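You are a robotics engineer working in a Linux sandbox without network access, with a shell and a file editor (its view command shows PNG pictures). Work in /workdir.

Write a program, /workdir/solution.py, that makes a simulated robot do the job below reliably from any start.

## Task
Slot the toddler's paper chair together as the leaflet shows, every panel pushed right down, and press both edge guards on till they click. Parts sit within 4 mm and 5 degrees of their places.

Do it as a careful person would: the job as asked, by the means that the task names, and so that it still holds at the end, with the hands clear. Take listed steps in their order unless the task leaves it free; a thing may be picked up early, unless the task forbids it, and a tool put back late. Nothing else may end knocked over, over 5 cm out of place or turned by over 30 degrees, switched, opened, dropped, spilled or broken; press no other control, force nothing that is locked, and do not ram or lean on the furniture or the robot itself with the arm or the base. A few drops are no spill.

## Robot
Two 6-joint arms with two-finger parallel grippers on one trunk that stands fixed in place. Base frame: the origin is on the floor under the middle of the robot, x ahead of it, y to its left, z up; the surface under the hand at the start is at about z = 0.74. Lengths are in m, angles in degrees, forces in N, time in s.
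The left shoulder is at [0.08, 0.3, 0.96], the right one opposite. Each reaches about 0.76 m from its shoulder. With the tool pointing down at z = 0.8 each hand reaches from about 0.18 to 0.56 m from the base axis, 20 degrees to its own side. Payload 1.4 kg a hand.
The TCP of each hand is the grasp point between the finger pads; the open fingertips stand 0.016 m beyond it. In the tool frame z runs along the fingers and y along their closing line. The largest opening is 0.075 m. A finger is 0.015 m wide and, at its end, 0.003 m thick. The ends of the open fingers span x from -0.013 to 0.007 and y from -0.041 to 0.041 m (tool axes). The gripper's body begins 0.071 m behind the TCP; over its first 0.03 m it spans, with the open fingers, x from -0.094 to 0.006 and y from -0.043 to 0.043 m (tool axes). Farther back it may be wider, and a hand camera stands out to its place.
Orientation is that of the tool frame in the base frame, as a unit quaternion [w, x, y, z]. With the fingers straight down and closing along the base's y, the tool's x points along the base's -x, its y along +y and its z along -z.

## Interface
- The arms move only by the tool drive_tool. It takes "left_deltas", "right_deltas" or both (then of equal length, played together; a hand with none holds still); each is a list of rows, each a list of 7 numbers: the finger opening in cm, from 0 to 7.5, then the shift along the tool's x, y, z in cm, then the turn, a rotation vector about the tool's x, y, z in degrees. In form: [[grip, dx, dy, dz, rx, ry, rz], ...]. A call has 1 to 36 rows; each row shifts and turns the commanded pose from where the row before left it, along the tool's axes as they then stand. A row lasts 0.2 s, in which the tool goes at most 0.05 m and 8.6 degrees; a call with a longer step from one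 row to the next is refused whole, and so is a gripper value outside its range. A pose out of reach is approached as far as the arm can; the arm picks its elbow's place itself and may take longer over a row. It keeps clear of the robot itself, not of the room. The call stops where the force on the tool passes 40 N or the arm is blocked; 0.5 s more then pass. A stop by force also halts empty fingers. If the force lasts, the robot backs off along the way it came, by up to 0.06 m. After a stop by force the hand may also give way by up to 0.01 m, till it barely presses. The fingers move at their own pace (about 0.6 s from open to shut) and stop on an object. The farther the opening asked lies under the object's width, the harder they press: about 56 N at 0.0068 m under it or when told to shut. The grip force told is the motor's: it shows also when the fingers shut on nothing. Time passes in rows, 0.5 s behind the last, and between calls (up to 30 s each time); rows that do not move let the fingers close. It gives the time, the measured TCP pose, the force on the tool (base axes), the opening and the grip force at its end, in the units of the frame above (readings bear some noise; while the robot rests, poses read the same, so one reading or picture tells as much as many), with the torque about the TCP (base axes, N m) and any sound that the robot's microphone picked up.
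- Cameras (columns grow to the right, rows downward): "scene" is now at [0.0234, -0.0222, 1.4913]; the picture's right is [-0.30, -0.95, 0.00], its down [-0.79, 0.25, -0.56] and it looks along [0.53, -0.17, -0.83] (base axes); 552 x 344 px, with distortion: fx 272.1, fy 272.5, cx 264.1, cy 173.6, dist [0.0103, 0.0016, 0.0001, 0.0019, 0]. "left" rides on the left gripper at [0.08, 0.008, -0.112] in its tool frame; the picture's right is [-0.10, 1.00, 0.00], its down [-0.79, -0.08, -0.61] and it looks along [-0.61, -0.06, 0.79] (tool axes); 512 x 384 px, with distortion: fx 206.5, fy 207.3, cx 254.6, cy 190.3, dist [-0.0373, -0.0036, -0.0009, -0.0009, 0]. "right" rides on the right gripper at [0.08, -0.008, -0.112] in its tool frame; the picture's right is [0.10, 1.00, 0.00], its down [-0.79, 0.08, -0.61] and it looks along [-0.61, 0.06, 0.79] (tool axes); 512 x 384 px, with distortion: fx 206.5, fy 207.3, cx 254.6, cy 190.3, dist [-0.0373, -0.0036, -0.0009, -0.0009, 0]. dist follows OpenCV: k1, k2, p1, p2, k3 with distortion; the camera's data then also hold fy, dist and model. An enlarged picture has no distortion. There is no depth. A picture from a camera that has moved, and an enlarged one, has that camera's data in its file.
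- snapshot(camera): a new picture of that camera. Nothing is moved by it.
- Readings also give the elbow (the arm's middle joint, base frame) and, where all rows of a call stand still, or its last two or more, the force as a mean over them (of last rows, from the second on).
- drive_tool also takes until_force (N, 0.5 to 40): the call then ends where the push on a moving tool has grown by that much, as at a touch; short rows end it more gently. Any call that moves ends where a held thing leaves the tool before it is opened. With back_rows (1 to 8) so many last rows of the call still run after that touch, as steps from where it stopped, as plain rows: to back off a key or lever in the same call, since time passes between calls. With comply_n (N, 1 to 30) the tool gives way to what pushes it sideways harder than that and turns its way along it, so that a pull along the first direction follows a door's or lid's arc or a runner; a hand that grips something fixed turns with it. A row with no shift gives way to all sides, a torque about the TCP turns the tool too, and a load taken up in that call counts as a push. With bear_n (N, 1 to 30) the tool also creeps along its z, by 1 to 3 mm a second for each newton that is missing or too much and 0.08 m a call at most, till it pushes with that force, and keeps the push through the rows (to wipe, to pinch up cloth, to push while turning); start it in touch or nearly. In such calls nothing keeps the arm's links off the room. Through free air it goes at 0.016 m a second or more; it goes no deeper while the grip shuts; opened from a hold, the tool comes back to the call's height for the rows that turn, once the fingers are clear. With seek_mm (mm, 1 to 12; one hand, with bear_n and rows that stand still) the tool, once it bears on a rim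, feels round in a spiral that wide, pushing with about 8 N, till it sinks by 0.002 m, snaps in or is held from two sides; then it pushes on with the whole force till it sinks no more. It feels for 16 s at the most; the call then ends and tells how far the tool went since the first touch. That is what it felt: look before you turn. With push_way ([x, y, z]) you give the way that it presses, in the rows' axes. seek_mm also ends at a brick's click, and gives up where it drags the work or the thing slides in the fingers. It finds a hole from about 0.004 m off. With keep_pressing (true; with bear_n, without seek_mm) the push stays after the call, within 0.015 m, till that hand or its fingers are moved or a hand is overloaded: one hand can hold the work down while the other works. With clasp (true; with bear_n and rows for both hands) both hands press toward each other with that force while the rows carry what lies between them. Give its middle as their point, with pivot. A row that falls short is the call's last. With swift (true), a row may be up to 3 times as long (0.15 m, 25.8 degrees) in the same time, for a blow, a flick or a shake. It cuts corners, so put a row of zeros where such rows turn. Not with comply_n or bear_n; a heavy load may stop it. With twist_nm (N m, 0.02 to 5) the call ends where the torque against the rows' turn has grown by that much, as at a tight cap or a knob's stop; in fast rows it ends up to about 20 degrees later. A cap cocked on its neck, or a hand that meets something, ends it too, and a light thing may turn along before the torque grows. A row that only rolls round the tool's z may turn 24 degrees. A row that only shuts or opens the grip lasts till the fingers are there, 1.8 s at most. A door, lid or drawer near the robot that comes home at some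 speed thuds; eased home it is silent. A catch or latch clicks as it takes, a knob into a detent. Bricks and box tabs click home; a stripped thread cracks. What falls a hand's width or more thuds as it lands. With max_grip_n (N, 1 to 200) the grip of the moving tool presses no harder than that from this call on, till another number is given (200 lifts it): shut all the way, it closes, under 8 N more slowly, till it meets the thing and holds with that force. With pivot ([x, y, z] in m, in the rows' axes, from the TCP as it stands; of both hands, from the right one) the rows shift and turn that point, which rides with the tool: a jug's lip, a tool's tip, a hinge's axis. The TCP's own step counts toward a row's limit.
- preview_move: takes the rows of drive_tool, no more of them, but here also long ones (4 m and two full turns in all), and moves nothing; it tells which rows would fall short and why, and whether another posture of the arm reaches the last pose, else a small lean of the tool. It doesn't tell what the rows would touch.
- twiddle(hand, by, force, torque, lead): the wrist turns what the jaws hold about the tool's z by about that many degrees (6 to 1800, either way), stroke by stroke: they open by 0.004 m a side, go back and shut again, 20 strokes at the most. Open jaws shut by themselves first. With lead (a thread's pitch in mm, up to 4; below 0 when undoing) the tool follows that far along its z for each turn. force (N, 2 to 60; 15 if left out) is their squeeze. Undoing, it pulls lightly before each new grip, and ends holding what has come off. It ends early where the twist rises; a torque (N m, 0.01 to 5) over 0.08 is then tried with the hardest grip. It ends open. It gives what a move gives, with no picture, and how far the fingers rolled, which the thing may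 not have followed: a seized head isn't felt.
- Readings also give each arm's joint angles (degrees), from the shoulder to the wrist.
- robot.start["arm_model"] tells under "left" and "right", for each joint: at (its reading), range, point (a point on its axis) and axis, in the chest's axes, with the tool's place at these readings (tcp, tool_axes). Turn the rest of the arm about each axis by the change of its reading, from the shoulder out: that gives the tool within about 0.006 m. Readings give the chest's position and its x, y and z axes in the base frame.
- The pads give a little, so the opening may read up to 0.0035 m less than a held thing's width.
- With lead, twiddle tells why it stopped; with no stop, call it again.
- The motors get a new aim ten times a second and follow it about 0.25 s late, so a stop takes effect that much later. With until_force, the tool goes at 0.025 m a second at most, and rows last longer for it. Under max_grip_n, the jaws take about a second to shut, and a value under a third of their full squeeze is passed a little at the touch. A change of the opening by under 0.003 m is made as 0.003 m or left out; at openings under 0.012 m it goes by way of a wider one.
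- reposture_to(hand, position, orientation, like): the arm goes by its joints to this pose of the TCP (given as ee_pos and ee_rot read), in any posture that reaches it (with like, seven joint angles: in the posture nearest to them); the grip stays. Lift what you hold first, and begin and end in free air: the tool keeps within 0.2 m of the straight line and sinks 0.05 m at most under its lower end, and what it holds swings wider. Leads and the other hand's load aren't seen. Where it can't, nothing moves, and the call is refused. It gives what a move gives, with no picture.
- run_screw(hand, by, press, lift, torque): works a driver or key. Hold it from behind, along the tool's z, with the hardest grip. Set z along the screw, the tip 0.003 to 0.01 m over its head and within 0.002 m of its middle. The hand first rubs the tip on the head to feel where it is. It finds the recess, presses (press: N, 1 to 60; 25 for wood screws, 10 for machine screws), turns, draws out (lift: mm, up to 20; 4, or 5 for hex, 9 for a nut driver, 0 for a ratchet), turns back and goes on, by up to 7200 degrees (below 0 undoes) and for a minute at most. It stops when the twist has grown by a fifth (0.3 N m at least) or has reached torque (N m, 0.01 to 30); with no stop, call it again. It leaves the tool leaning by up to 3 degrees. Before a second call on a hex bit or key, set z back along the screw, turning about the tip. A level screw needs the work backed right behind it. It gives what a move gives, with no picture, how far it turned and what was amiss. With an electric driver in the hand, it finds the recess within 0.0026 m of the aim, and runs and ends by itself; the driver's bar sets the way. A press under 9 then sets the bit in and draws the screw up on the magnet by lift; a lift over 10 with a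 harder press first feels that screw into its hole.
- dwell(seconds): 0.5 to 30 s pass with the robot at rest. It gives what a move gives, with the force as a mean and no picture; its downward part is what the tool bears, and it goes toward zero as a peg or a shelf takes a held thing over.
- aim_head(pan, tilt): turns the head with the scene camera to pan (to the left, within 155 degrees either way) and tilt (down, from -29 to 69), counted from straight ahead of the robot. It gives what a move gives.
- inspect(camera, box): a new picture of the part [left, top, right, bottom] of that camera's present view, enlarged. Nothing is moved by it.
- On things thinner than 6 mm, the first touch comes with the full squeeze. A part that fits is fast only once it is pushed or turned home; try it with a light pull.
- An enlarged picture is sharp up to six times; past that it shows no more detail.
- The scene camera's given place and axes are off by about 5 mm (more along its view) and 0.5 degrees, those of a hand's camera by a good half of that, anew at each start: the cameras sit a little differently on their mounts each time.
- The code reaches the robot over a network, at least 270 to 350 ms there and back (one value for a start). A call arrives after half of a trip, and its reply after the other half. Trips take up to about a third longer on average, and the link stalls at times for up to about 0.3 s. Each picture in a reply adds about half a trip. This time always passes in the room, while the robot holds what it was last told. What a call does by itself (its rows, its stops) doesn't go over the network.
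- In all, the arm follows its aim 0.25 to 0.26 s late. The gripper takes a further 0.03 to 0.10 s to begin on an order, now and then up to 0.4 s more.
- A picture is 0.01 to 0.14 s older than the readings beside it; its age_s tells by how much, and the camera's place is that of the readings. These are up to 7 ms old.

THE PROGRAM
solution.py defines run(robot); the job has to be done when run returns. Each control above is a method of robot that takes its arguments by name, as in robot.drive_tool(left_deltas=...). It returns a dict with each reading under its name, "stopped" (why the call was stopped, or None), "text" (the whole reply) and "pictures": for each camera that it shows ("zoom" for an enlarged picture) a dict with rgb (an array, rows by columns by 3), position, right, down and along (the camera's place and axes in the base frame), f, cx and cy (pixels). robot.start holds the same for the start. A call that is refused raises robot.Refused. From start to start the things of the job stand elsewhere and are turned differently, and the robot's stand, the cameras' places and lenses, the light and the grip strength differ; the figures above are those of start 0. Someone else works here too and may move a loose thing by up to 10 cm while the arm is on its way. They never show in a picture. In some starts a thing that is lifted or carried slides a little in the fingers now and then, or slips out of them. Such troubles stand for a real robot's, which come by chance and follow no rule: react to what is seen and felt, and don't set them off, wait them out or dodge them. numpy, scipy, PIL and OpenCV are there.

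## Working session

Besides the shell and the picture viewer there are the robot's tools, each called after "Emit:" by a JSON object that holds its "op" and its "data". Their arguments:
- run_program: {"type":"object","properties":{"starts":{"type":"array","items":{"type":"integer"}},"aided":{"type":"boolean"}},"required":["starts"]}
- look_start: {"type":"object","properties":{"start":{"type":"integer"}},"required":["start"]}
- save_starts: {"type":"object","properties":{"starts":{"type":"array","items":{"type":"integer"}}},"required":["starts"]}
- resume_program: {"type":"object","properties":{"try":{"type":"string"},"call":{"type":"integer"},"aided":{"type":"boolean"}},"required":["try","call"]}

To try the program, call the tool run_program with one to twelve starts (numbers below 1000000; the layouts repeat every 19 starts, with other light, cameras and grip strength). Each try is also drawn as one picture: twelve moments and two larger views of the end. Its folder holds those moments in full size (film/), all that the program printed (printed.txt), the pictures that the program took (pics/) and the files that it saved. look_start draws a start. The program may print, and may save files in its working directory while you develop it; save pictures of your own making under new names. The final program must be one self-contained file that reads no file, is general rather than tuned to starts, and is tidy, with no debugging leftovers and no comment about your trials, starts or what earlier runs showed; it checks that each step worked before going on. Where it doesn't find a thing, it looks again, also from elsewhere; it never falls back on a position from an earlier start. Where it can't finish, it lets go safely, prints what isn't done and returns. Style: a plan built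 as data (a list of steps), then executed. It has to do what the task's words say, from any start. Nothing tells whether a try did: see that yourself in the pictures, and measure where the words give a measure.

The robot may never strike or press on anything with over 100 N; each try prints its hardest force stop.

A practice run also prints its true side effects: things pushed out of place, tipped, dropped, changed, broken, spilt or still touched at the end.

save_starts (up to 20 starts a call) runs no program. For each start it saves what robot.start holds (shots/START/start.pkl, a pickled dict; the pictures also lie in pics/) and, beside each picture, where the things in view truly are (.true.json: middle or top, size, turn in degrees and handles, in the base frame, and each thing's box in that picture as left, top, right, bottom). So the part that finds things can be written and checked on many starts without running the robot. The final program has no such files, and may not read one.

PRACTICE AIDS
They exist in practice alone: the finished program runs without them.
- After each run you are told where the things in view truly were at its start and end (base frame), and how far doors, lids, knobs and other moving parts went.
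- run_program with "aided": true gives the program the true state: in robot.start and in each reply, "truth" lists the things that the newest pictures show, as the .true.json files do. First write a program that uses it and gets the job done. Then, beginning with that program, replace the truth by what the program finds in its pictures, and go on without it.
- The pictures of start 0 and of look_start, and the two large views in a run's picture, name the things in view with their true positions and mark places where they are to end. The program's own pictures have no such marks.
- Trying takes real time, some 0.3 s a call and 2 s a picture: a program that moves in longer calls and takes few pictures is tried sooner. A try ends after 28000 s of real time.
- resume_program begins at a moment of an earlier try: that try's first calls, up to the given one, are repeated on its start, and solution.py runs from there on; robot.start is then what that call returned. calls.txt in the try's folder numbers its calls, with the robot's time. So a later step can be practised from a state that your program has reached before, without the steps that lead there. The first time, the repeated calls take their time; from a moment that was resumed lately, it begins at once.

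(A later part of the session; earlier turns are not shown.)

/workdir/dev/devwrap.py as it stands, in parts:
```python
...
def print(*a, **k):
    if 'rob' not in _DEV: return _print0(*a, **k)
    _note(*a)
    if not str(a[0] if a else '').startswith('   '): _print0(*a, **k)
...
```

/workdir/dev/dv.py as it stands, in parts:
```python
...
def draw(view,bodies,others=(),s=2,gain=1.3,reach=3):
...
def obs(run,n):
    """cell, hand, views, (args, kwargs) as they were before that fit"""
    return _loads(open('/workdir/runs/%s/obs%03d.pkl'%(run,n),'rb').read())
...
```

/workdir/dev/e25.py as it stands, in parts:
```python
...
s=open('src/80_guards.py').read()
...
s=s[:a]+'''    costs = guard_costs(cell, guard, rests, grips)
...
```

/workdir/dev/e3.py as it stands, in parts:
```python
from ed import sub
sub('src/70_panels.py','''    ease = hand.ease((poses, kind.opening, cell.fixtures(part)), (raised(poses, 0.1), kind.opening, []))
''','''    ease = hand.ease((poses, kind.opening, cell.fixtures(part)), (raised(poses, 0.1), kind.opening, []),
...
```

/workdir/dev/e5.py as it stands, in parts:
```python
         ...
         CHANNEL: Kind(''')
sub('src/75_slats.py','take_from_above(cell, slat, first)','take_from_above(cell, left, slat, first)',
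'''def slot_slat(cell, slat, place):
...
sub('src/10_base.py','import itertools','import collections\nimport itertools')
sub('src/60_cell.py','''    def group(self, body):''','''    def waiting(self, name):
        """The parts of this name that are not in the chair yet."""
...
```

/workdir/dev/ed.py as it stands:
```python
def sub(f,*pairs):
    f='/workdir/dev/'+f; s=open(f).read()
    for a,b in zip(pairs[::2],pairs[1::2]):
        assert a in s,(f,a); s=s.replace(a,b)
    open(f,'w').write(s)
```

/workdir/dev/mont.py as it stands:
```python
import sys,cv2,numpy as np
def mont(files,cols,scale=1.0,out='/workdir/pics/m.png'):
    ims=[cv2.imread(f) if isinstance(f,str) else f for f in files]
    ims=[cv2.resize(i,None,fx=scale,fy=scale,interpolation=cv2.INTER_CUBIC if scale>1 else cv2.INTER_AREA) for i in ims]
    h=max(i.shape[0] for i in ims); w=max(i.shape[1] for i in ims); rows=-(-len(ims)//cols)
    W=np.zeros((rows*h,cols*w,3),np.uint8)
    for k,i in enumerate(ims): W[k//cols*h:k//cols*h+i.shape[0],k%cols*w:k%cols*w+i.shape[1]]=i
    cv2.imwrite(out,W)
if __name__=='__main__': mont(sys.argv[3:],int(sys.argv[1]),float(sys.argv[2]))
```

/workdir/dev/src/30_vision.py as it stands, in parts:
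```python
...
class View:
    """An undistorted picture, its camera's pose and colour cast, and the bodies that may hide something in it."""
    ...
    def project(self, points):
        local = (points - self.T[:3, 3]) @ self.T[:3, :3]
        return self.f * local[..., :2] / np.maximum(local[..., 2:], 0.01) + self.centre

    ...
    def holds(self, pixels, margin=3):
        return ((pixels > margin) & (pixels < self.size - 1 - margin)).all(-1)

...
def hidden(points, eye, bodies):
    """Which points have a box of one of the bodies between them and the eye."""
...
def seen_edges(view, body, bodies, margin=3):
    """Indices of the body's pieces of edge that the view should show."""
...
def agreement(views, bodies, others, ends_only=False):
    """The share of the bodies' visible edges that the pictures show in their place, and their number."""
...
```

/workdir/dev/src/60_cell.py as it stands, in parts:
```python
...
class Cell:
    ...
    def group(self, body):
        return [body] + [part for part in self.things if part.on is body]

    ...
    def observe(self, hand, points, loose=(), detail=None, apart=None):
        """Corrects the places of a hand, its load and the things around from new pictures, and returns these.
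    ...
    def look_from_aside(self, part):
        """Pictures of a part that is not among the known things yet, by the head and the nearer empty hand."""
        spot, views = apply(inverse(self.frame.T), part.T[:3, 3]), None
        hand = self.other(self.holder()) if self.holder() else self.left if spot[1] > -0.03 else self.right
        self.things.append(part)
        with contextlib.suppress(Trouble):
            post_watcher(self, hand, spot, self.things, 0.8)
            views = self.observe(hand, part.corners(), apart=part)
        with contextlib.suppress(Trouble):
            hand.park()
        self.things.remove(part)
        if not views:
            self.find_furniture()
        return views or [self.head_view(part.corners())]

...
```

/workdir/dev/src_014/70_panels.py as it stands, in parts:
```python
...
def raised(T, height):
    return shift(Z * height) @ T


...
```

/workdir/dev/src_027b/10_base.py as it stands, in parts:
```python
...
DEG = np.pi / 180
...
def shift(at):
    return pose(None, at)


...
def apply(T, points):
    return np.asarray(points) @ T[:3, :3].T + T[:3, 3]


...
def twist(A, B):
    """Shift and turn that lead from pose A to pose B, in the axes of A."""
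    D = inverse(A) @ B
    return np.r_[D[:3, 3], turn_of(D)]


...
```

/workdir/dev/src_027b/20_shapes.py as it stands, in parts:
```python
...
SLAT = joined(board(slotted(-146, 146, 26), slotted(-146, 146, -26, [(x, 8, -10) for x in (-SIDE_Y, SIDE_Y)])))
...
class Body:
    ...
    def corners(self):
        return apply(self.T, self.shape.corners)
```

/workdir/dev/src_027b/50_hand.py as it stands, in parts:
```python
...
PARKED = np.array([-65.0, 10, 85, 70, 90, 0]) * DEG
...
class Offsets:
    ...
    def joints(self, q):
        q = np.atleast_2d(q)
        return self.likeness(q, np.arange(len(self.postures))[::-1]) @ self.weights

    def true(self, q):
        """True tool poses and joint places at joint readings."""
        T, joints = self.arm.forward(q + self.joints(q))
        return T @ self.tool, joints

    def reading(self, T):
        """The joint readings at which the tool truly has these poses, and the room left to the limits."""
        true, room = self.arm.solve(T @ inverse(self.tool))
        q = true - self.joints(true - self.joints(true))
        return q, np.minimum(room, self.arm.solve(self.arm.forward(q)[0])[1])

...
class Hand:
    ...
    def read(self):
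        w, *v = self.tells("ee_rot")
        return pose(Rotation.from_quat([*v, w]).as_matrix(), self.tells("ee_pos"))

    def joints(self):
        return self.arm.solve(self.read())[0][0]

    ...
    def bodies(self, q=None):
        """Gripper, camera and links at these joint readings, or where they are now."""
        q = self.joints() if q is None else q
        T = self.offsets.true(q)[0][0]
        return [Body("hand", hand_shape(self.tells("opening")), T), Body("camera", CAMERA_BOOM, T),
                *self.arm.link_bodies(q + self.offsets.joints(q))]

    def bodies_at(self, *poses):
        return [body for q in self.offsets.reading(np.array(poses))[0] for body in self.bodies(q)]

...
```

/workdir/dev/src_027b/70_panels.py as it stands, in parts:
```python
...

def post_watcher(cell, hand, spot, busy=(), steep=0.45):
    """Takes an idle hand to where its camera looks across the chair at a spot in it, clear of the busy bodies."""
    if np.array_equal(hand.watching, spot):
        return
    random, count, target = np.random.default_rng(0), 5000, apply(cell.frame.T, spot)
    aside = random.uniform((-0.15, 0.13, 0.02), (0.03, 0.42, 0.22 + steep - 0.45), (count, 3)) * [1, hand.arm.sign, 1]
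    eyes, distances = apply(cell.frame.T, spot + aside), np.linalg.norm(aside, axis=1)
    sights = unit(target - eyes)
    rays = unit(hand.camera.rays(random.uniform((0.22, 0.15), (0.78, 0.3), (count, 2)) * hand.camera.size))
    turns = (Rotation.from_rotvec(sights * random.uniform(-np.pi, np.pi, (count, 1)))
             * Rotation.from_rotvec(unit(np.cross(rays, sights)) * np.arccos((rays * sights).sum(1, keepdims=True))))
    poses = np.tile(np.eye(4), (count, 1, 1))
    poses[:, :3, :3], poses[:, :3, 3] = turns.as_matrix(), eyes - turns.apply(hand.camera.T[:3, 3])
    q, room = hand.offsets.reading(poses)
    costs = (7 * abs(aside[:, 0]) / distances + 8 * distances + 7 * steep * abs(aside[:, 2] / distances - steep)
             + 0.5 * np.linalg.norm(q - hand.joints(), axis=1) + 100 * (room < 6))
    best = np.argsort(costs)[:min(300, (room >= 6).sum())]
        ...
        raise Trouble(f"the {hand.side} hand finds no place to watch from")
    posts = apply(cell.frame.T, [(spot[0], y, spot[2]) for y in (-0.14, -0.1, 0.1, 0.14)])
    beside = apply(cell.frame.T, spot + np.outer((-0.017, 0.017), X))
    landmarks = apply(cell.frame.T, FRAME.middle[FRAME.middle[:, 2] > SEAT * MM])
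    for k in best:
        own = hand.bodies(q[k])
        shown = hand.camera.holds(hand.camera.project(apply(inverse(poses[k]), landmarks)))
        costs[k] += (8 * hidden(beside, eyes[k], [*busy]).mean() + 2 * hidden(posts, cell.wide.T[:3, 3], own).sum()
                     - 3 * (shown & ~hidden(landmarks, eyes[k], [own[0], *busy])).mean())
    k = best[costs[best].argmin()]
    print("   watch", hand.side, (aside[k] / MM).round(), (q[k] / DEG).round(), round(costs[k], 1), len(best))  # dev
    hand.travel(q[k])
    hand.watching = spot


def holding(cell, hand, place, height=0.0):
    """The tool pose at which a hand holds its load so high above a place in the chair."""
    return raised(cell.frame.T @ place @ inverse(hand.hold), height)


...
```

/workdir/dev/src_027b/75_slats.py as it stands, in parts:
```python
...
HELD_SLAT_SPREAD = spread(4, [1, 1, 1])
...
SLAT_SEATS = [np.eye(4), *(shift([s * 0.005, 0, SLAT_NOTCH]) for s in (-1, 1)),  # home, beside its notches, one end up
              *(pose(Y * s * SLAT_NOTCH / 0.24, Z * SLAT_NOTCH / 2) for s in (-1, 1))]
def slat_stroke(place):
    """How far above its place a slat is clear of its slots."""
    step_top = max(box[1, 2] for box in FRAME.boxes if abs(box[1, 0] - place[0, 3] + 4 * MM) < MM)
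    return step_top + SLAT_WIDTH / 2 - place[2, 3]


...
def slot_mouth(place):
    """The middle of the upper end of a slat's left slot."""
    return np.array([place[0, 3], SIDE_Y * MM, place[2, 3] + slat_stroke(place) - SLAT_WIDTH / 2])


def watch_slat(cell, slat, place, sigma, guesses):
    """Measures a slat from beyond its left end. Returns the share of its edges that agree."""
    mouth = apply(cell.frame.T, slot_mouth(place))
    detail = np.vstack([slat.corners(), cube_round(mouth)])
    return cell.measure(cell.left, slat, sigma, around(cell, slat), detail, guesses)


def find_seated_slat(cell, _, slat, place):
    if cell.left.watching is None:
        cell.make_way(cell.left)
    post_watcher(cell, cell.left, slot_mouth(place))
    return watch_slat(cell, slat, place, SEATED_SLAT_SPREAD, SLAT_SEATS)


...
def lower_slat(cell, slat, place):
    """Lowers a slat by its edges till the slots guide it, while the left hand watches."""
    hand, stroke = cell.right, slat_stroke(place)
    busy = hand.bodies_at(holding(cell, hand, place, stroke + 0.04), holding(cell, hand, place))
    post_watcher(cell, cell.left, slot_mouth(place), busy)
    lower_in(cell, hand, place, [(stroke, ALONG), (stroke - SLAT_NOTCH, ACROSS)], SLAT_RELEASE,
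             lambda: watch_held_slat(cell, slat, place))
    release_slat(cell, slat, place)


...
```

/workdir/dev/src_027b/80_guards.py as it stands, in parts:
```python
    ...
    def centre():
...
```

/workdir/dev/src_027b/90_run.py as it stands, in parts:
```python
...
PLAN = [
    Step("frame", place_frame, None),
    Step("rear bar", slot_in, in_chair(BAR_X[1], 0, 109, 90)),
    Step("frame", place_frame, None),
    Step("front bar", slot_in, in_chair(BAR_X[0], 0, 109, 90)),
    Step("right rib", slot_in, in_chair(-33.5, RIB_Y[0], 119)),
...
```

```bash
cd /workdir/dev; cat src/65_grips.py; cat /workdir/runs/028_start201/printed.txt
```

```text
# ---------------------------------------------------------------- grips

HALF_TURN = pose(Z * np.pi)
RACKED_SPREAD = spread([3, 1, 0.5], [1.5, 0.3, 0.4])
LOOSE_SPREAD = spread([4, 3, 1.5], [3, 0.4, 1.5])
# T and the way back are in the part's axes; with a final grip the part can be brought to its place
Grip = collections.namedtuple("Grip", "T back width opening force cost final", defaults=[False])


class Kind:
    """How a kind of part is taken from above and slotted in (mm, N)."""

    def __init__(self, side, width, opening, depth, spots, catches=(), release=-1, force=200):
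        self.side, self.spots, self.force = side, spots, force
        self.width, self.opening, self.depth, self.release = (v * MM for v in (width, opening, depth, release))
        self.catches = np.array(catches) * MM


KINDS = {BAR: Kind("left", 6, 26, 14, (-90, -76, -44, -30, -16, 16, 30, 44, 76, 90), (90, 45)),
         RIB: Kind("left", 6, 26, 14, (-75, -25, 25, 75), (70, 35)),
         SLAT: Kind("left", 6, 26, 14, range(-120, 121, 15)),
         CHANNEL: Kind("right", 48, 63, -3, range(-120, 121, 15), (47, 22), 15, 30)}
PINCHES = {  # other ways to hold a part: closing line, width, opening, and the x, y and z of spots between the fingers
    BAR: [(X, 52, 56, [30], [0], (22, 38)), (X, 22, 26, [135], [0], (-38, -15)),
          (Y, 6, 20, (30, 90, 139), [0], (40, -40))],
    RIB: [(X, 34, 46, [25], [0], (18, 28)), (X, 34, 38, [75], [0], [28]), (X, 29, 33, [93.5], [0], [-28]),
          (Z, 70, 75, (25, 58), [0], [0]), (Y, 6, 20, (25, 62, 103), [0], (30, -30))],
    SLAT: [(Z, 52, 66, (0, 30, 60, 90, 137), [0], [0]), (X, 22, 26, [135], [0], [-18]),
           (Y, 6, 20, (20, 60, 100, 139), [0], (21, -21))],
    CHANNEL: [(Z, 53, 67, (30, 90, 137), (-14, 14), [0]), (Y, 48, 63, (30, 90, 137), [0], (-14, 14))]}
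EDGE_FORCE = 30


def raised(T, height):
    return shift(Z * height) @ T


def backed(T, distance):
    return T @ shift(-Z * distance)


def lean_of(part):
    return np.arctan2(part.T[2, 1], part.T[2, 2])


def righted(part, height):
    """In a part's axes: its pose if it were stood up straight about its middle line at some height."""
    return pose(-X * lean_of(part), Z * height) @ shift(-Z * height)


def tool_poses(T, grips, distance=0.0):
    """The tool's poses for these grips on a part at pose T, drawn back by a distance."""
    poses = np.array([grip.T for grip in grips])
    poses[:, :3, 3] += distance * np.array([grip.back for grip in grips])
    return T @ poses


def fitting(shape, grips):
    """Those grips at which the gripper's body and camera are clear of the part."""
    balls = hand_balls(0)
    balls = balls[balls[:, 2] < -0.07]
    balls[-1, 3] += 0.015
    gaps = clearance(carried(tool_poses(np.eye(4), grips), balls), balls[:, 3], [Body("part", shape, np.eye(4))])
    return list(itertools.compress(grips, gaps > 4 * MM))


@functools.cache
def top_grips(shape):
    """Grips on a part's faces from above."""
    kind = KINDS[shape]
    return fitting(shape, [Grip(top_grip([spot * MM, 0, shape.hull[1, 2] - kind.depth], tilt * DEG, spin * DEG), Z,
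                                kind.width, kind.opening, kind.force, abs(spot) / 40 + abs(tilt) / 25)
                           for spot, tilt, spin in itertools.product(kind.spots, range(-35, 61, 5), (0, 180))])


@functools.cache
def spare_grips(shape):
    """Grips from all round for a part that has fallen over: across its edges, on a tab, or on the very rim."""
    grips = []
    for line, width, opening, xs, *spots in PINCHES[shape]:
        square = pose(np.c_[np.cross(line, np.roll(line, 1)), line, np.roll(line, 1)])
        skews, force = (0, -20, 20) if width < 20 else [0], EDGE_FORCE if width > 6 else 200
        for *spot, flip, turn, askew, out in itertools.product(
                {*xs, *(-x for x in xs)}, *spots, (0, 180), range(0, 360, 15), skews, (7, 13)):
            T = shift(np.array(spot) * MM) @ square @ pose(Y * turn * DEG)
            T = T @ pose(X * askew * DEG) @ pose(Z * flip * DEG)
            cost = abs(spot[0]) / 40 + 5 * abs(T[0, 2]) + out / 3 + 20 / (opening - width) + abs(askew) / 5
            grips.append(Grip(backed(T, out * MM), -T[:3, 2], width * MM, opening * MM, force, cost))
    return fitting(shape, grips)


# ---------------------------------------------------------------- taking a part

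def get_bearings(cell, hand, over):
    """Before a hand's first job: looks down on things from high above, to learn how far its readings are off."""
    if not hand.offsets.seen:
        cell.make_way(hand)
        x, y = min(over.T[0, 3], 0.48), over.T[1, 3]
        options = np.array(list(itertools.product((0, 0.04, 0.08, 0.12), (0, 0.04), (0, 10, 20, 30))))
        poses = np.array([top_grip([x - back, y, 0.96 + up], tilt * DEG) for back, up, tilt in options])
        q, room = hand.offsets.reading(poses)
        ease = np.minimum(room, hand.room(q, cell.obstacles(hand), hand_balls(0.075)) / MM - 30)
        hand.travel(poses[(ease.clip(None, 5) - options @ [20, 20, 0.08]).argmax()])
        cell.observe(hand, over.corners())


def look(cell, hand, points, loose=(), detail=None):
    """Looks with a hand's own camera and the head's, and makes sure that the parts in question are there."""
    views = cell.observe(hand, points, loose, detail)
    for part in [part for part, _ in loose] + ([hand.load] if hand.load else []):
        share, count = agreement(views, [part], cell.things)
        ends, end_count = agreement(views, [part], cell.things, ends_only=True)
        slid = part.shape is CHANNEL and not part.on and end_count >= 8 and ends < 0.5
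        if share < (0.4 if part is hand.load else 0.5) or count < 8 or slid:
            part.on = part.on if part.on in cell.hands else None
            raise Unclear(f"the {part.name} is not where it was")


def close_in(hand, goal, look_anew, within=3 * MM):
    """Looks and corrects till the tool truly stands at the pose that goal() gives."""
    lever = max(0.04, hand.load.shape.hull[1, 0]) if hand.load else 0.14
    for _ in range(4):
        look_anew()
        off = np.linalg.norm(twist(hand.where(), goal()) * [1, 1, 1, lever, lever, lever])
        if off > within:
            hand.straight(goal())
        hand.settle(goal(), within / 3)
        if off < 2 * within:
            return
    raise Trouble(f"the {hand.side} hand does not come to rest in its place")


def reach_for(hand, part, T):
    """Takes the open fingers round a part, or back again if they do not get there freely."""
    start = hand.where()
    way = (T - start)[:3, 3]
    if hand.straight(T, until_force=12) or (T - hand.where())[:3, 3] @ unit(way) > 0.009:
        hand.balked.append(T)
        hand.straight(start)
        raise Trouble(f"the {hand.side} hand met something on its way to the {part.name}")
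    hand.settle(T, 1.5 * MM)


def close_on(hand, part, grip):
    """Shuts the fingers on a part, and returns its pose in the tool. They centre it, and square it if it is thin."""
    hold, hand.last_grip = inverse(hand.where()) @ part.T, grip
    if abs(hand.grip(0, max_grip_n=grip.force) - grip.width + MM) > 3.6 * MM:
        hand.grip(grip.opening)
        raise Trouble(f"the {hand.side} hand did not close on the {part.name}")
    if grip.width < 0.02:
        across = hold[:3, abs(hold[1, :3]).argmax()]
        hold = pose(np.cross(across, Y * np.sign(across[1]))) @ hold
    return shift(-Y * apply(hold, grip.T[:3, 3])[1]) @ hold


def approach(cell, hand, part, grip):
    """Brings a hand by sight to its grip on a part."""
    if part.on:
        play = RACKED_SPREAD if part.on is cell.stand else spread(2, 0.8)
    else:
        play = ON_TABLE if part is cell.frame else LOOSE_SPREAD if part.T[2, 2] > 0.9 else FALLEN_SPREAD
    within = np.clip((grip.opening - grip.width) / 3, 2 * MM, 5 * MM)

    def before(distance):
        return tool_poses(part.T, [grip], distance)[0]

    def look_anew():
        look(cell, hand, part.corners(), [(part, play)])

    hand.travel(before(0.056 + 0.025 * hand.offsets.doubt(before(0))), grip.opening)
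    close_in(hand, lambda: before(0.046), look_anew, within)
    reach_for(hand, part, before(0))
    if not part.on:
        look_anew()
        hand.settle(before(0), within)


def grasp(cell, hand, part, grip):
    approach(cell, hand, part, grip)
    return close_on(hand, part, grip)


def way_out(cell, hand):
    """How far a hand has to draw its load from under whatever overhangs it, before it can lift it."""
    rim, obstacles = apply(hand.load.T, rim_of(hand.load.shape)), cell.fixtures(hand.load)

    def merit(aside):
        shifts = np.vstack([np.linspace(aside / 2, aside, 5) + Z * 0.008,
                            aside + np.outer(np.arange(0.01, 0.1, 0.005), Z)])
        gap = clearance(rim + shifts[:, None], np.zeros(len(rim)), obstacles).min() / MM
        ease = hand.ease((np.array([shift(way) @ hand.where() for way in shifts[4::3]]), hand.width, obstacles)).min()
        return min(gap, 9) + min(ease, 0) - np.linalg.norm(aside) / 0.015 + 6 * (not aside.any())

    return max((apply(pose(Z * turn * DEG), X * far) for far in (0, 0.015, 0.03, 0.045) for turn in range(0, 360, 30)),
               key=merit)


def pick_up(cell, hand, part, grip):
    loose = not part.on
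    hand.take(part, grasp(cell, hand, part, grip))
    aside = way_out(cell, hand) if loose else np.zeros(3)
    if aside.any():
        print("   aside", (aside / MM).round())  # dev
        hand.straight(shift(aside + Z * 0.008) @ hand.where())
    hand.straight(raised(hand.where(), 0.1), 0.15)
    cell.observe(hand, part.corners())


def let_go(hand, on, by=0.012):
    part = hand.load
    hand.load, part.on = None, on
    hand.grip(min(0.075, hand.tells("opening") + by))


# ---------------------------------------------------------------- passing a part from hand to hand

def fingertip_gaps(cell, part, grips):
    """For grips of one opening: how near (mm) the open fingertips come to anything on their way."""
    balls = hand_balls(grips[0].opening)
    tips = balls[balls[:, 2] > -0.03]
    return np.min([clearance(carried(tool_poses(part.T, grips, distance), tips), tips[:, 3], cell.fixtures(), 0.004)
                   for distance in (0, 0.005, 0.012, 0.025)], axis=0) / MM


def takeable(cell, hand, part, grips, slack):
    """The grips with which a hand can pick a part up, with slack (mm) to brush past things. Tight ones cost more."""
    obstacles, result = cell.fixtures(part), []
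    for opening, group in itertools.groupby(grips, lambda grip: grip.opening):
        some = list(group)
        poses = tool_poses(part.T, some)
        ease = hand.ease((poses, opening, obstacles), (tool_poses(part.T, some, 0.065), opening, obstacles),
                         (raised(poses, 0.1), opening, []), slack=slack)
        result += [grip._replace(cost=grip.cost + 2 * max(0, 9 - e) + 2 * (4 - gap))
                   for grip, e, gap in zip(some, ease, fingertip_gaps(cell, part, some))
                   if e > 3 - slack / 2 and gap > -0.7 - slack / 3]
    return result


def grip_pairs(firsts, seconds):
    """Pairs of grips that two hands can have on one part, the cheapest first, each with the gap between the hands."""
    if not firsts or not seconds:
        return []
    firsts = sorted(firsts, key=lambda grip: grip.cost)
    balls, pairs = hand_balls(seconds[0].opening), []
    takers = np.hstack([carried(tool_poses(np.eye(4), seconds, distance), balls) for distance in (0, 0.06)])
    for k in np.unique(np.geomspace(1, len(firsts), 20000 // len(seconds)).astype(int)) - 1:
        giver = [Body("hand", shape, tool_poses(np.eye(4), [firsts[k]], distance)[0])
                 for shape in (hand_shape(firsts[k].opening), CAMERA_BOOM) for distance in (0, 0.045)]
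        gaps = clearance(takers, np.tile(balls[:, 3], 2), giver)
        pairs += [(firsts[k], second, gap) for second, gap in zip(seconds, gaps) if gap > 0.012]
    return sorted(pairs, key=lambda pair: pair[0].cost + pair[1].cost + max(0, 33 - pair[2] / MM) / 2)


def plan_meeting(cell, giver, part, pairs):
    """A pair of grips for the giver and the other hand, and a pose in the air at which both can hold a part so."""
    taker, obstacles = cell.other(giver), cell.fixtures(part)
    level = np.array([pose(Z * yaw * DEG, at) for *at, yaw in itertools.product(
        np.arange(0.3, 0.55, 0.04), np.arange(-0.12, 0.2, 0.06), (0.97, 1.0, 1.06, 1.12), range(0, 360, 15))])
    for inland, roll in itertools.product((0.075, -1), (0, 45, -45, 90, -90)):
        places, rooms = level[level[:, 0, 3] > cell.edge + inland] @ pose(X * roll * DEG), {}
        places = places[clearance(carried(places, part.shape.corners), np.zeros(8), obstacles) > 0.03]
        far = np.linalg.norm(places[:, :3, 3] - apply(cell.frame.T, [-0.06, 0, 0.28]), axis=1)
        for first, second, gap in pairs[:200] + pairs[200::len(pairs) // 200 + 1]:
            for hand, grip in ((giver, first), (taker, second)):
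                if (hand, id(grip)) not in rooms:
                    rooms[hand, id(grip)] = np.minimum(*(hand.arm.comfort(tool_poses(places, [grip], distance))
                                                         for distance in (0, 0.06)))
            room = np.minimum(rooms[giver, id(first)], rooms[taker, id(second)]).clip(None, 15)
            for place in places[np.argsort(15 * far - room - 99 * (room > 9))[:min(12, (room > 9).sum())]]:
                giving, taking = (place @ first.T)[None], [tool_poses(place, [second], d) for d in (0, 0.06)]
                q, balls = taker.offsets.reading(taking[0])[0], hand_balls(second.opening)
                if (clearance(carried(place[None], part.shape.balls), part.shape.balls[:, 3], obstacles)[0] > 0.025
                        and giver.ease((giving, first.opening, obstacles))[0] > 8
                        and taker.ease(*((poses, second.opening, obstacles) for poses in taking))[0] > 8
                        and taker.room(q, giver.bodies_at(*giving), balls)[0] > min(0.025, gap - 0.008)):
                    print("   meeting", giver.side, roll, round(heading(place) / DEG), place[:3, 3].round(2), "first", (first.T[:3, 3] / MM).round(), first.T[:3, 2].round(2), round(first.width / MM), round(first.cost, 1), "second", (second.T[:3, 3] / MM).round(), second.T[:3, 2].round(2), second.final, round(gap / MM))  # dev
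                    return first, second, place
    return None


def plan_hand_over(cell, part, finals, slack=0):
    """Giver, both grips and meeting place for passing a part on, to one of the other hand's final grips if that can be.

    Failing that, it goes to a grip from which it can be passed back.
    """
    if part.on in cell.hands:
        firsts = {part.on: [part.on.last_grip._replace(T=inverse(part.on.hold))]}
    else:
        grips = top_grips(part.shape) + ([] if part.on else spare_grips(part.shape))
        firsts = {hand: takeable(cell, hand, part, grips, slack) for hand in cell.hands}
    givers = sorted(filter(firsts.get, firsts), key=lambda hand: min(grip.cost for grip in firsts[hand]))
    for direct, giver in itertools.product((True, False), givers):
        seconds = finals[cell.other(giver)]
        if not direct:
            onward = grip_pairs(top_grips(part.shape), (finals[giver] or seconds)[:10])
            seconds = list({id(first): first for first, _, gap in onward if gap > 0.025}.values())
        meeting = plan_meeting(cell, giver, part, grip_pairs(firsts[giver], seconds))
        if meeting:
            return giver, *meeting
    if not slack and not part.on:
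        return plan_hand_over(cell, part, finals, 4)
    raise Trouble(f"no way is found to get hold of the {part.name}")


def pass_along(cell, part, finals):
    """Picks a part up and passes it between the hands till one of them has it by one of its final grips."""
    for hand in cell.hands:
        get_bearings(cell, hand, part.on if part.on is cell.stand and hand is cell.left else cell.frame)
    for _ in range(4):
        giver, first, second, meeting = plan_hand_over(cell, part, finals)
        if not giver.load:
            cell.make_way(giver)
            pick_up(cell, giver, part, first)
            continue
        taker = cell.other(giver)
        cell.make_way(giver)
        giver.travel(meeting @ inverse(giver.hold))
        cell.observe(giver, part.corners())
        hold = grasp(cell, taker, part, second)
        let_go(giver, None, first.opening - first.width + MM)
        taker.take(part, hold)
        giver.straight(shift(part.T[:3, :3] @ first.back * 0.045) @ giver.where())
        if second.final:
            return
    raise Trouble(f"the {part.name} does not get into the right grip")
red slat: the red slat is not seen right down in its slots
red slat: the frame is not where it was
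red slat: the frame is not found
red slat: the frame is not found
red slat: the frame is not found
red slat: the frame is not found
red slat: the frame is not found
Not done: red slat, guard, guard, whole chair
```

```bash
cd /workdir/dev; python3 - <<'E'
from ed import sub
sub('src/70_panels.py',
'''def post_watcher(cell, hand, spot, busy=(), steep=0.45):
    """Takes an idle hand to where its camera looks across the chair at a spot in it, clear of the busy bodies."""
    if np.array_equal(hand.watching, spot):
        return
    random, count, target = np.random.default_rng(0), 5000, apply(cell.frame.T, spot)
''','''def post_watcher(cell, hand, spot, wanted, busy=(), steep=0.45):
    """Takes an idle hand to where its camera looks across the chair at a spot in it, clear of the busy bodies.

    The wanted points should be in its picture, too.
    """
    if np.array_equal(hand.watching, spot):
        return
    random, count, target = hand.random, 9000, apply(cell.frame.T, spot)
''',
'''random.uniform((0.22, 0.15), (0.78, 0.3), (count, 2))''','''random.uniform((0.22, 0.15), (0.78, 0.4), (count, 2))''',
'''    q, room = hand.offsets.reading(poses)
    costs = (7 * abs(aside[:, 0]) / distances + 8 * distances + 7 * steep * abs(aside[:, 2] / distances - steep)
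             + 0.5 * np.linalg.norm(q - hand.joints(), axis=1) + 100 * (room < 6))
''','''    q, room = hand.offsets.reading(poses)
    framed = hand.camera.holds(hand.camera.project((wanted - poses[:, None, :3, 3]) @ poses[:, :3, :3]), 15)
    costs = (7 * abs(aside[:, 0]) / distances + 8 * distances + 7 * steep * abs(aside[:, 2] / distances - steep)
             + 0.5 * np.linalg.norm(q - hand.joints(), axis=1) + 100 * (room < 6) + 5 * (~framed).mean(1))
''',
'''                     - 3 * (shown & ~hidden(landmarks, eyes[k], [own[0], *busy])).mean())
''','''                     + 5 * hidden(wanted, eyes[k], own[:1]).mean()
                     - 3 * (shown & ~hidden(landmarks, eyes[k], [own[0], *busy])).mean())
''')
sub('src/60_cell.py','post_watcher(self, hand, spot, self.things, 0.8)','post_watcher(self, hand, spot, part.corners(), self.things, 0.8)')
sub('src/75_slats.py',
'''    post_watcher(cell, cell.left, slot_mouth(place))
''','''    post_watcher(cell, cell.left, slot_mouth(place), slat.corners())
''',
'''    post_watcher(cell, cell.left, slot_mouth(place), busy)
''','''    wanted = [apply(raised(cell.frame.T @ place, stroke + up), SLAT.corners) for up in (0.014, 0.04)]
    post_watcher(cell, cell.left, slot_mouth(place), np.vstack(wanted), busy)
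''')
E
grep -n "post_watcher" src/*.py
cat > t103.py <<'E'
from dv import *
import re
def held_obs(run):
    t=open(f'/workdir/runs/{run}/notes.txt').read()
    return [(int(m.group(1))) for m in re.finditer(r'watch left[^\n]*\nobs (\d+)[^\n]*\n   guesses \[[\d.]+\]',t)]
if __name__=='__main__':
  for run in sys.argv[1:]:
    for n in held_obs(run)[:3]:
        cell,hand,views,(a,k)=obs(run,n)
        slat=cell.right.load; place=[s.place for s in PLAN if s.part==slat.name][0]; stroke=slat_stroke(place)
        old=hand.joints(); res=[]
        def count(q):
            T=hand.offsets.true(q)[0][0]; v=View(dict(rgb=hand.camera.rgb,f=hand.camera.f,cx=hand.camera.centre[0],cy=hand.camera.centre[1]),T@hand.camera.T)
            out=[]
            for h in (stroke+.035,stroke+.014,.019):
                v.covers=hand.bodies(q)[:1]+cell.right.bodies_at(holding(cell,cell.right,place,h))
                slat.T=raised(cell.frame.T@place,h); v.f*=2; v.centre=v.centre*2; v.size=v.size*2
                out.append(len(seen_edges(v,slat,cell.things))); v.f/=2; v.centre=v.centre/2; v.size=v.size//2
            return out
        hand.watching=None; hand.joints=lambda:PARKED; hand.travel=lambda q:res.append(q)
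        busy=cell.right.bodies_at(holding(cell,cell.right,place,stroke+.04),holding(cell,cell.right,place))
        wanted=np.vstack([apply(raised(cell.frame.T @ place, stroke + up), SLAT.corners) for up in (0.014, 0.04)])
        cell.wide=views[-1]; t0=time.process_time()
        for _ in range(2): hand.watching=None; post_watcher(cell,hand,slot_mouth(place),wanted,busy)
        print(run,n,slat.name,(old/DEG).round(),count(old),'->',[count(q) for q in res],round((time.process_time()-t0)/2,1))
E
python3 t103.py 029_start208 029_start201 021_start103 021_start123 024_start169 | sed 's/  */ /g'
```

```text
src/60_cell.py:251:            post_watcher(self, hand, spot, part.corners(), self.things, 0.8)
src/70_panels.py:41:def post_watcher(cell, hand, spot, wanted, busy=(), steep=0.45):
src/75_slats.py:52:    post_watcher(cell, cell.left, slot_mouth(place), slat.corners())
src/75_slats.py:91:    post_watcher(cell, cell.left, slot_mouth(place), np.vstack(wanted), busy)
src/80_guards.py:127:                post_watcher(cell, hand, np.array([x, hand.arm.sign * 0.14, 0.02]), steep=0.8)
src/80_guards.py:307:    post_watcher(cell, watcher, place[:3, 3], hand.bodies_at(above(0.06), above(0)))
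 watch left [-17. 196. 81.] [ -2. 44. 43. 62. 50. -30.] 0.5 20
 watch left [ -0. 216. 101.] [ -8. 1. 116. 12. 20. -107.] 0.6 20
029_start208 375 green slat [ -3. 13. 86. 29. 41. -58.] [49, 69, 77] -> [[45, 67, 74], [14, 34, 48]] 0.4
 watch left [ 21. 224. 126.] [ -4. 15. 74. 33. 37. -77.] 1.0 20
 watch left [ -4. 226. 113.] [ -4. 9. 85. 22. 41. -68.] 0.5 20
029_start208 431 yellow slat [ -2. 21. 61. 45. 42. -58.] [50, 68, 77] -> [[69, 68, 75], [26, 47, 57]] 0.4
 watch left [ -9. 256. 116.] [-12. 5. 87. 21. 21. -99.] 1.3 20
 watch left [-18. 240. 117.] [ -6. 11. 70. 47. 34. -101.] 1.3 20
029_start208 494 red slat [-14. 45. 43. 64. 30. 101.] [14, 24, 48] -> [[27, 45, 60], [54, 73, 87]] 0.3
 watch left [ -1. 217. 93.] [ -5. 9. 92. 43. 27. -85.] 0.5 20
 watch left [ -3. 191. 73.] [ 0. 27. 71. 43. 43. -39.] 0.4 20
029_start201 397 green slat [ -1. 5. 95. 22. 45. -52.] [60, 78, 90] -> [[15, 29, 47], [16, 16, 49]] 0.4
 watch left [ 5. 221. 108.] [ -3. 3. 92. 34. 36. -91.] 0.6 20
 watch left [ -4. 246. 97.] [ -5. 11. 80. 31. 44. -56.] 0.7 20
029_start201 460 yellow slat [ -1. 12. 73. 37. 46. -51.] [61, 79, 91] -> [[21, 41, 51], [16, 28, 49]] 0.3
 watch left [ 7. 209. 113.] [ -2. 2. 87. 15. 33. -78.] 1.2 20
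 watch left [ -2. 271. 133.] [ -13. -0. 89. 24. 21. -103.] 1.2 20
029_start201 525 red slat [-10. 37. 66. 33. 22. 107.] [9, 14, 46] -> [[30, 49, 68], [32, 46, 67]] 0.3
 watch left [ 4. 203. 88.] [ -8. 17. 85. 36. 29. -67.] 0.4 20
 watch left [ 9. 230. 106.] [-11. 30. 58. 54. 33. -57.] 0.5 20
021_start103 388 green slat [ -8. 16. 80. 40. 35. -61.] [58, 79, 86] -> [[16, 27, 55], [32, 53, 64]] 0.4Traceback (most recent call last):
  File "/workdir/dev/t103.py", line 9, in <module>
    cell,hand,views,(a,k)=obs(run,n)
                          ~~~^^^^^^^
  File "/workdir/dev/dv.py", line 27, in obs
    return _loads(open('/workdir/runs/%s/obs%03d.pkl'%(run,n),'rb').read())
                  ~~~~^^^^^^^^^^^^^^^^^^^^^^^^^^^^^^^^^^^^^^^^^^^^^
FileNotFoundError: [Errno 2] No such file or directory: '/workdir/runs/021_start103/obs446.pkl'
```

```bash
cd /workdir/dev; cat > t104.py <<'E'
from dv import *
import re,builtins
def held_obs(run):
    t=open(f'/workdir/runs/{run}/notes.txt').read()
    return [(int(m.group(2)),bool(m.group(1))) for m in re.finditer(r'(watch left[^\n]*\n)?obs (\d+)[^\n]*\n   guesses \[[\d.]+\]',t) if os.path.exists(f'/workdir/runs/{run}/obs{int(m.group(2)):03d}.pkl')]
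def prepared(run,n):
    cell,hand,views,(a,k)=obs(run,n); it=iter(views); cell.hand_view=cell.head_view=lambda *a,**k:next(it)
    hand.camera.cast=np.zeros(2)
    cell.observe(hand,*a,**k); cell.observe=lambda *a,**k:views
    slat=cell.right.load
    return cell,slat,views,slat and [s.place for s in PLAN if s.part==slat.name][0]
if __name__=='__main__':
  import dv; dv.print=lambda *a,**k:None
  out={}
  for run in sys.argv[1:]:
    for n,first in held_obs(run):
        cell,slat,views,place=prepared(run,n)
        if not slat or slat.shape is not SLAT: continue
        T0=slat.T
        s=watch_slat(cell,slat,place,HELD_SLAT_SPREAD,SLAT_SEATS[:1])
        out[run,n]=slat.T
        if first: builtins.print(run,n,slat.name[:3],tw(twist(T0,slat.T)),'| %.2f'%s,*["%.2f/%d" % agreement([v], [slat], cell.things) for v in views])
  pickle.dump(out,open('/workdir/dev/heldfits.pkl','wb'))
E
time python3 t104.py 029_start208 029_start201 029_start210 024_start169 024_start170 024_start164 024_start152 021_start123 021_start115 021_start103 021_start99
```

```text
bash:  5764 Killed                     python3 t104.py 029_start208 029_start201 029_start210 024_start169 024_start170 024_start164 024_start152 021_start123 021_start115 021_start103 021_start99

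real	6m25.896s
user	1m56.449s
sys	2m22.593s
```

```bash
cd /workdir/dev; sed -i 's/^        cell,slat,views,place=prepared(run,n)$/        import gc; gc.collect(); cell,slat,views,place=prepared(run,n)/; s/for v in views\])$/for v in views],flush=True)/' t104.py; sed -i "s#heldfits.pkl'#heldfits_%s.pkl'%sys.argv[1]#" t104.py; ulimit -v 2500000; (timeout 500 python3 t104.py 029_start208 029_start201 029_start210 024_start169 > /tmp/a.txt 2>&1 &  timeout 500 python3 t104.py 024_start170 024_start164 024_start152 021_start123 021_start115 021_start99 > /tmp/b.txt 2>&1; wait); cat /tmp/a.txt /tmp/b.txt
```

```text
029_start208 375 gre 4.3 -12.7 -1.4 0.0 -0.1 0.5 | 0.86 0.83/35 0.96/50 0.82/77
029_start208 431 yel 1.2 -14.6 -0.8 0.8 -0.1 0.6 | 0.80 0.72/36 0.83/52 0.82/73
029_start208 494 red -2.3 -3.8 -8.7 -0.0 -1.1 -1.4 | 0.58 0.50/18 0.62/24 0.59/64
029_start208 511 red 0.7 -0.4 2.0 0.0 0.1 0.1 | 0.54 1.00/2 0.57/7 0.52/60
029_start208 523 red 0.5 -4.7 3.8 0.4 -0.3 -0.1 | 0.77 1.00/4 0.50/8 0.78/65
029_start208 630 red 5.3 -11.0 -5.5 1.0 -0.6 0.2 | 0.84 0.69/16 0.56/16 0.95/59
029_start201 397 gre -3.0 -13.9 -2.4 -0.0 0.4 0.5 | 0.87 0.76/34 0.90/48 0.90/73
029_start201 460 yel 3.1 -10.4 0.0 0.3 -0.0 0.3 | 0.81 0.59/29 0.73/37 0.93/74
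029_start201 525 red 4.3 -0.4 -7.8 -0.1 0.1 0.0 | 0.69 0.56/18 0.43/28 0.85/59
029_start210 470 gre 0.5 -5.6 -0.7 -2.7 -1.2 0.4 | 0.88 0.69/16 0.78/27 0.94/88
029_start210 526 yel 2.3 -5.0 0.0 0.0 -0.4 0.1 | 0.90 0.82/56 0.91/81 0.95/73
029_start210 585 red 1.4 -4.5 -0.2 -0.7 -0.9 0.2 | 0.80 0.70/47 0.76/75 0.92/63
024_start169 398 gre 1.3 2.5 -2.3 0.2 -0.6 0.4 | 0.81 0.73/15 0.87/15 0.82/83
024_start169 451 yel 1.3 -0.9 -2.0 0.1 -1.3 0.0 | 0.77 0.67/33 0.69/59 0.87/78
024_start169 511 red 0.9 1.3 -1.8 -1.6 -0.8 0.2 | 0.70 0.72/36 0.68/75 0.70/61
024_start170 369 gre 3.5 -10.2 0.1 0.2 -0.5 0.2 | 0.83 0.76/33 0.90/40 0.83/81
024_start170 434 yel 2.3 -4.1 -0.1 0.1 0.1 0.3 | 0.78 0.62/16 0.55/29 0.90/79
024_start170 502 red 2.7 -8.1 2.1 0.3 -0.4 -0.3 | 0.88 0.83/35 0.82/60 0.96/67
024_start164 375 gre -0.2 -3.4 -0.9 -0.0 -0.5 0.3 | 0.70 0.68/22 0.45/22 0.77/84
024_start164 434 yel -1.9 -0.7 -0.2 -0.1 0.1 0.1 | 0.88 0.87/15 1.00/15 0.86/83
024_start164 497 red -1.6 -1.5 0.3 0.1 0.1 -0.5 | 0.75 0.76/17 0.80/30 0.73/70
024_start152 387 gre -1.7 -5.5 0.7 -0.2 0.2 -0.0 | 0.84 0.56/16 0.88/16 0.89/76
024_start152 440 yel 4.5 -2.0 1.1 -0.7 -0.1 0.1 | 0.80 0.59/29 0.75/53 0.90/82
024_start152 538 red 5.5 -2.3 2.0 -0.2 0.6 0.0 | 0.84 0.48/23 0.81/37 0.99/69
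Traceback (most recent call last):
  File "/workdir/dev/t104.py", line 17, in <module>
    import gc; gc.collect(); cell,slat,views,place=prepared(run,n)
                                                   ~~~~~~~~^^^^^^^
  File "/workdir/dev/t104.py", line 9, in prepared
    cell.observe(hand,*a,**k); cell.observe=lambda *a,**k:views
    ~~~~~~~~~~~~^^^^^^^^^^^^^
  File "/workdir/dev/src/60_cell.py", line 141, in observe
    hand.offsets.learn(hand.joints(), tool.T, covariances[len(freedoms) - 1])
    ~~~~~~~~~~~~~~~~~~^^^^^^^^^^^^^^^^^^^^^^^^^^^^^^^^^^^^^^^^^^^^^^^^^^^^^^^
  File "/workdir/dev/src/50_hand.py", line 58, in learn
    postures, poses, covariances, slopes = (np.array(column) for column in zip(*self.seen))
    ^^^^^^^^^^^^^^^^^^^^^^^^^^^^^^^^^^^^
  File "/workdir/dev/src/50_hand.py", line 58, in <genexpr>
    postures, poses, covariances, slopes = (np.array(column) for column in zip(*self.seen))
                                            ~~~~~~~~^^^^^^^^
ValueError: setting an array element with a sequence. The requested array has an inhomogeneous shape after 2 dimensions. The detected shape was (39, 6) + inhomogeneous part.
```

```bash
cd /workdir/dev; cat > t105.py <<'E'
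from dv import *
import dv,gc,builtins
from t104 import prepared
dv.print=lambda *a,**k:None
ims=[]
for a in sys.argv[1:]:
    run,n=a.split(':'); gc.collect()
    cell,slat,views,place=prepared(run,int(n)); T0=slat.T; best=None
    for g in (0,-.012,.012,-.024):
        slat.T=T0
        s=watch_slat(cell,slat,place,HELD_SLAT_SPREAD,[shift(Y*g)])
        builtins.print(a,g,tw(twist(T0,slat.T)),'| %.2f'%s,*["%.2f/%d" % agreement([v], [slat], cell.things) for v in views],'|',tw(twist(cell.frame.T@place,slat.T)),flush=True)
        if not best or s>best[0]: best=s,slat.T
    slat.T=best[1]
    ims+=[draw(v,[slat],cell.things,s=1.5) for v in views[1:]]
mont(ims,2)
E
python3 t105.py 029_start208:494 029_start208:529 029_start201:525 029_start201:530
```

```text
029_start208:494 0 -2.3 -3.8 -8.7 -0.0 -1.1 -1.4 | 0.58 0.50/18 0.62/24 0.59/64 | -6.6 -16.6 103.2 0.1 -1.0 -0.9
029_start208:494 -0.012 0.8 -14.0 -1.5 0.8 0.6 1.2 | 0.76 0.70/10 0.71/21 0.78/65 | -3.4 -26.8 110.4 0.9 0.7 1.6
029_start208:494 0.012 -3.1 0.3 -11.5 -1.2 -0.4 -0.4 | 0.59 0.62/16 0.58/19 0.59/63 | -7.4 -12.5 100.4 -1.1 -0.3 0.1
029_start208:494 -0.024 0.9 -14.5 -1.4 0.9 0.6 1.0 | 0.75 0.70/10 0.76/21 0.75/65 | -3.3 -27.3 110.5 1.0 0.7 1.4
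029_start208:529 0 -1.3 -2.3 -0.5 0.2 0.2 0.4 | 0.77 0.92/12 0.60/20 0.79/66 | -1.7 -2.1 79.4 0.1 0.3 0.3
029_start208:529 -0.012 -0.0 -4.0 0.6 -1.2 1.3 2.2 | 0.80 1.00/11 0.94/16 0.73/66 | -0.4 -3.8 80.5 -1.3 1.5 2.1
029_start208:529 0.012 -1.0 -0.9 -1.3 0.1 0.4 0.9 | 0.74 0.92/12 0.65/20 0.74/66 | -1.4 -0.7 78.6 0.1 0.6 0.9
029_start208:529 -0.024 1.5 -12.0 5.8 1.0 0.2 -0.6 | 0.69 0.78/9 0.77/13 0.66/67 | 1.1 -11.9 85.7 0.9 0.4 -0.7
029_start201:525 0 4.3 -0.4 -7.8 -0.1 0.1 0.0 | 0.69 0.56/18 0.43/28 0.85/59 | 6.5 -10.6 102.6 -0.3 0.2 0.0
029_start201:525 -0.012 6.4 -12.4 -0.0 0.8 0.3 0.1 | 0.77 0.57/7 0.70/23 0.83/58 | 8.6 -22.5 110.4 0.6 0.4 0.1
029_start201:525 0.012 3.1 4.5 -10.8 -0.3 -0.2 -0.2 | 0.70 0.40/10 0.43/14 0.82/57 | 5.2 -5.7 99.6 -0.4 -0.1 -0.2
029_start201:525 -0.024 6.4 -12.8 0.3 1.0 0.1 -0.1 | 0.77 0.57/7 0.65/23 0.84/58 | 8.6 -22.9 110.7 0.8 0.2 -0.1
029_start201:530 0 -1.2 0.2 -1.0 -0.1 -0.1 -0.3 | 0.61 0.40/20 0.35/34 0.81/64 | -1.1 0.1 79.8 0.1 -0.2 -0.3
029_start201:530 -0.012 1.1 -12.0 7.4 0.2 0.2 0.2 | 0.76 0.65/26 0.79/42 0.79/63 | 1.2 -12.1 88.2 0.3 0.1 0.2
029_start201:530 0.012 0.8 -7.2 4.2 0.3 0.0 -0.1 | 0.73 0.57/14 0.62/26 0.82/65 | 0.9 -7.3 84.9 0.4 -0.2 -0.1
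029_start201:530 -0.024 1.1 -12.2 7.6 0.4 0.1 0.1 | 0.69 0.46/26 0.69/42 0.78/64 | 1.2 -12.3 88.3 0.6 -0.0 0.1
```

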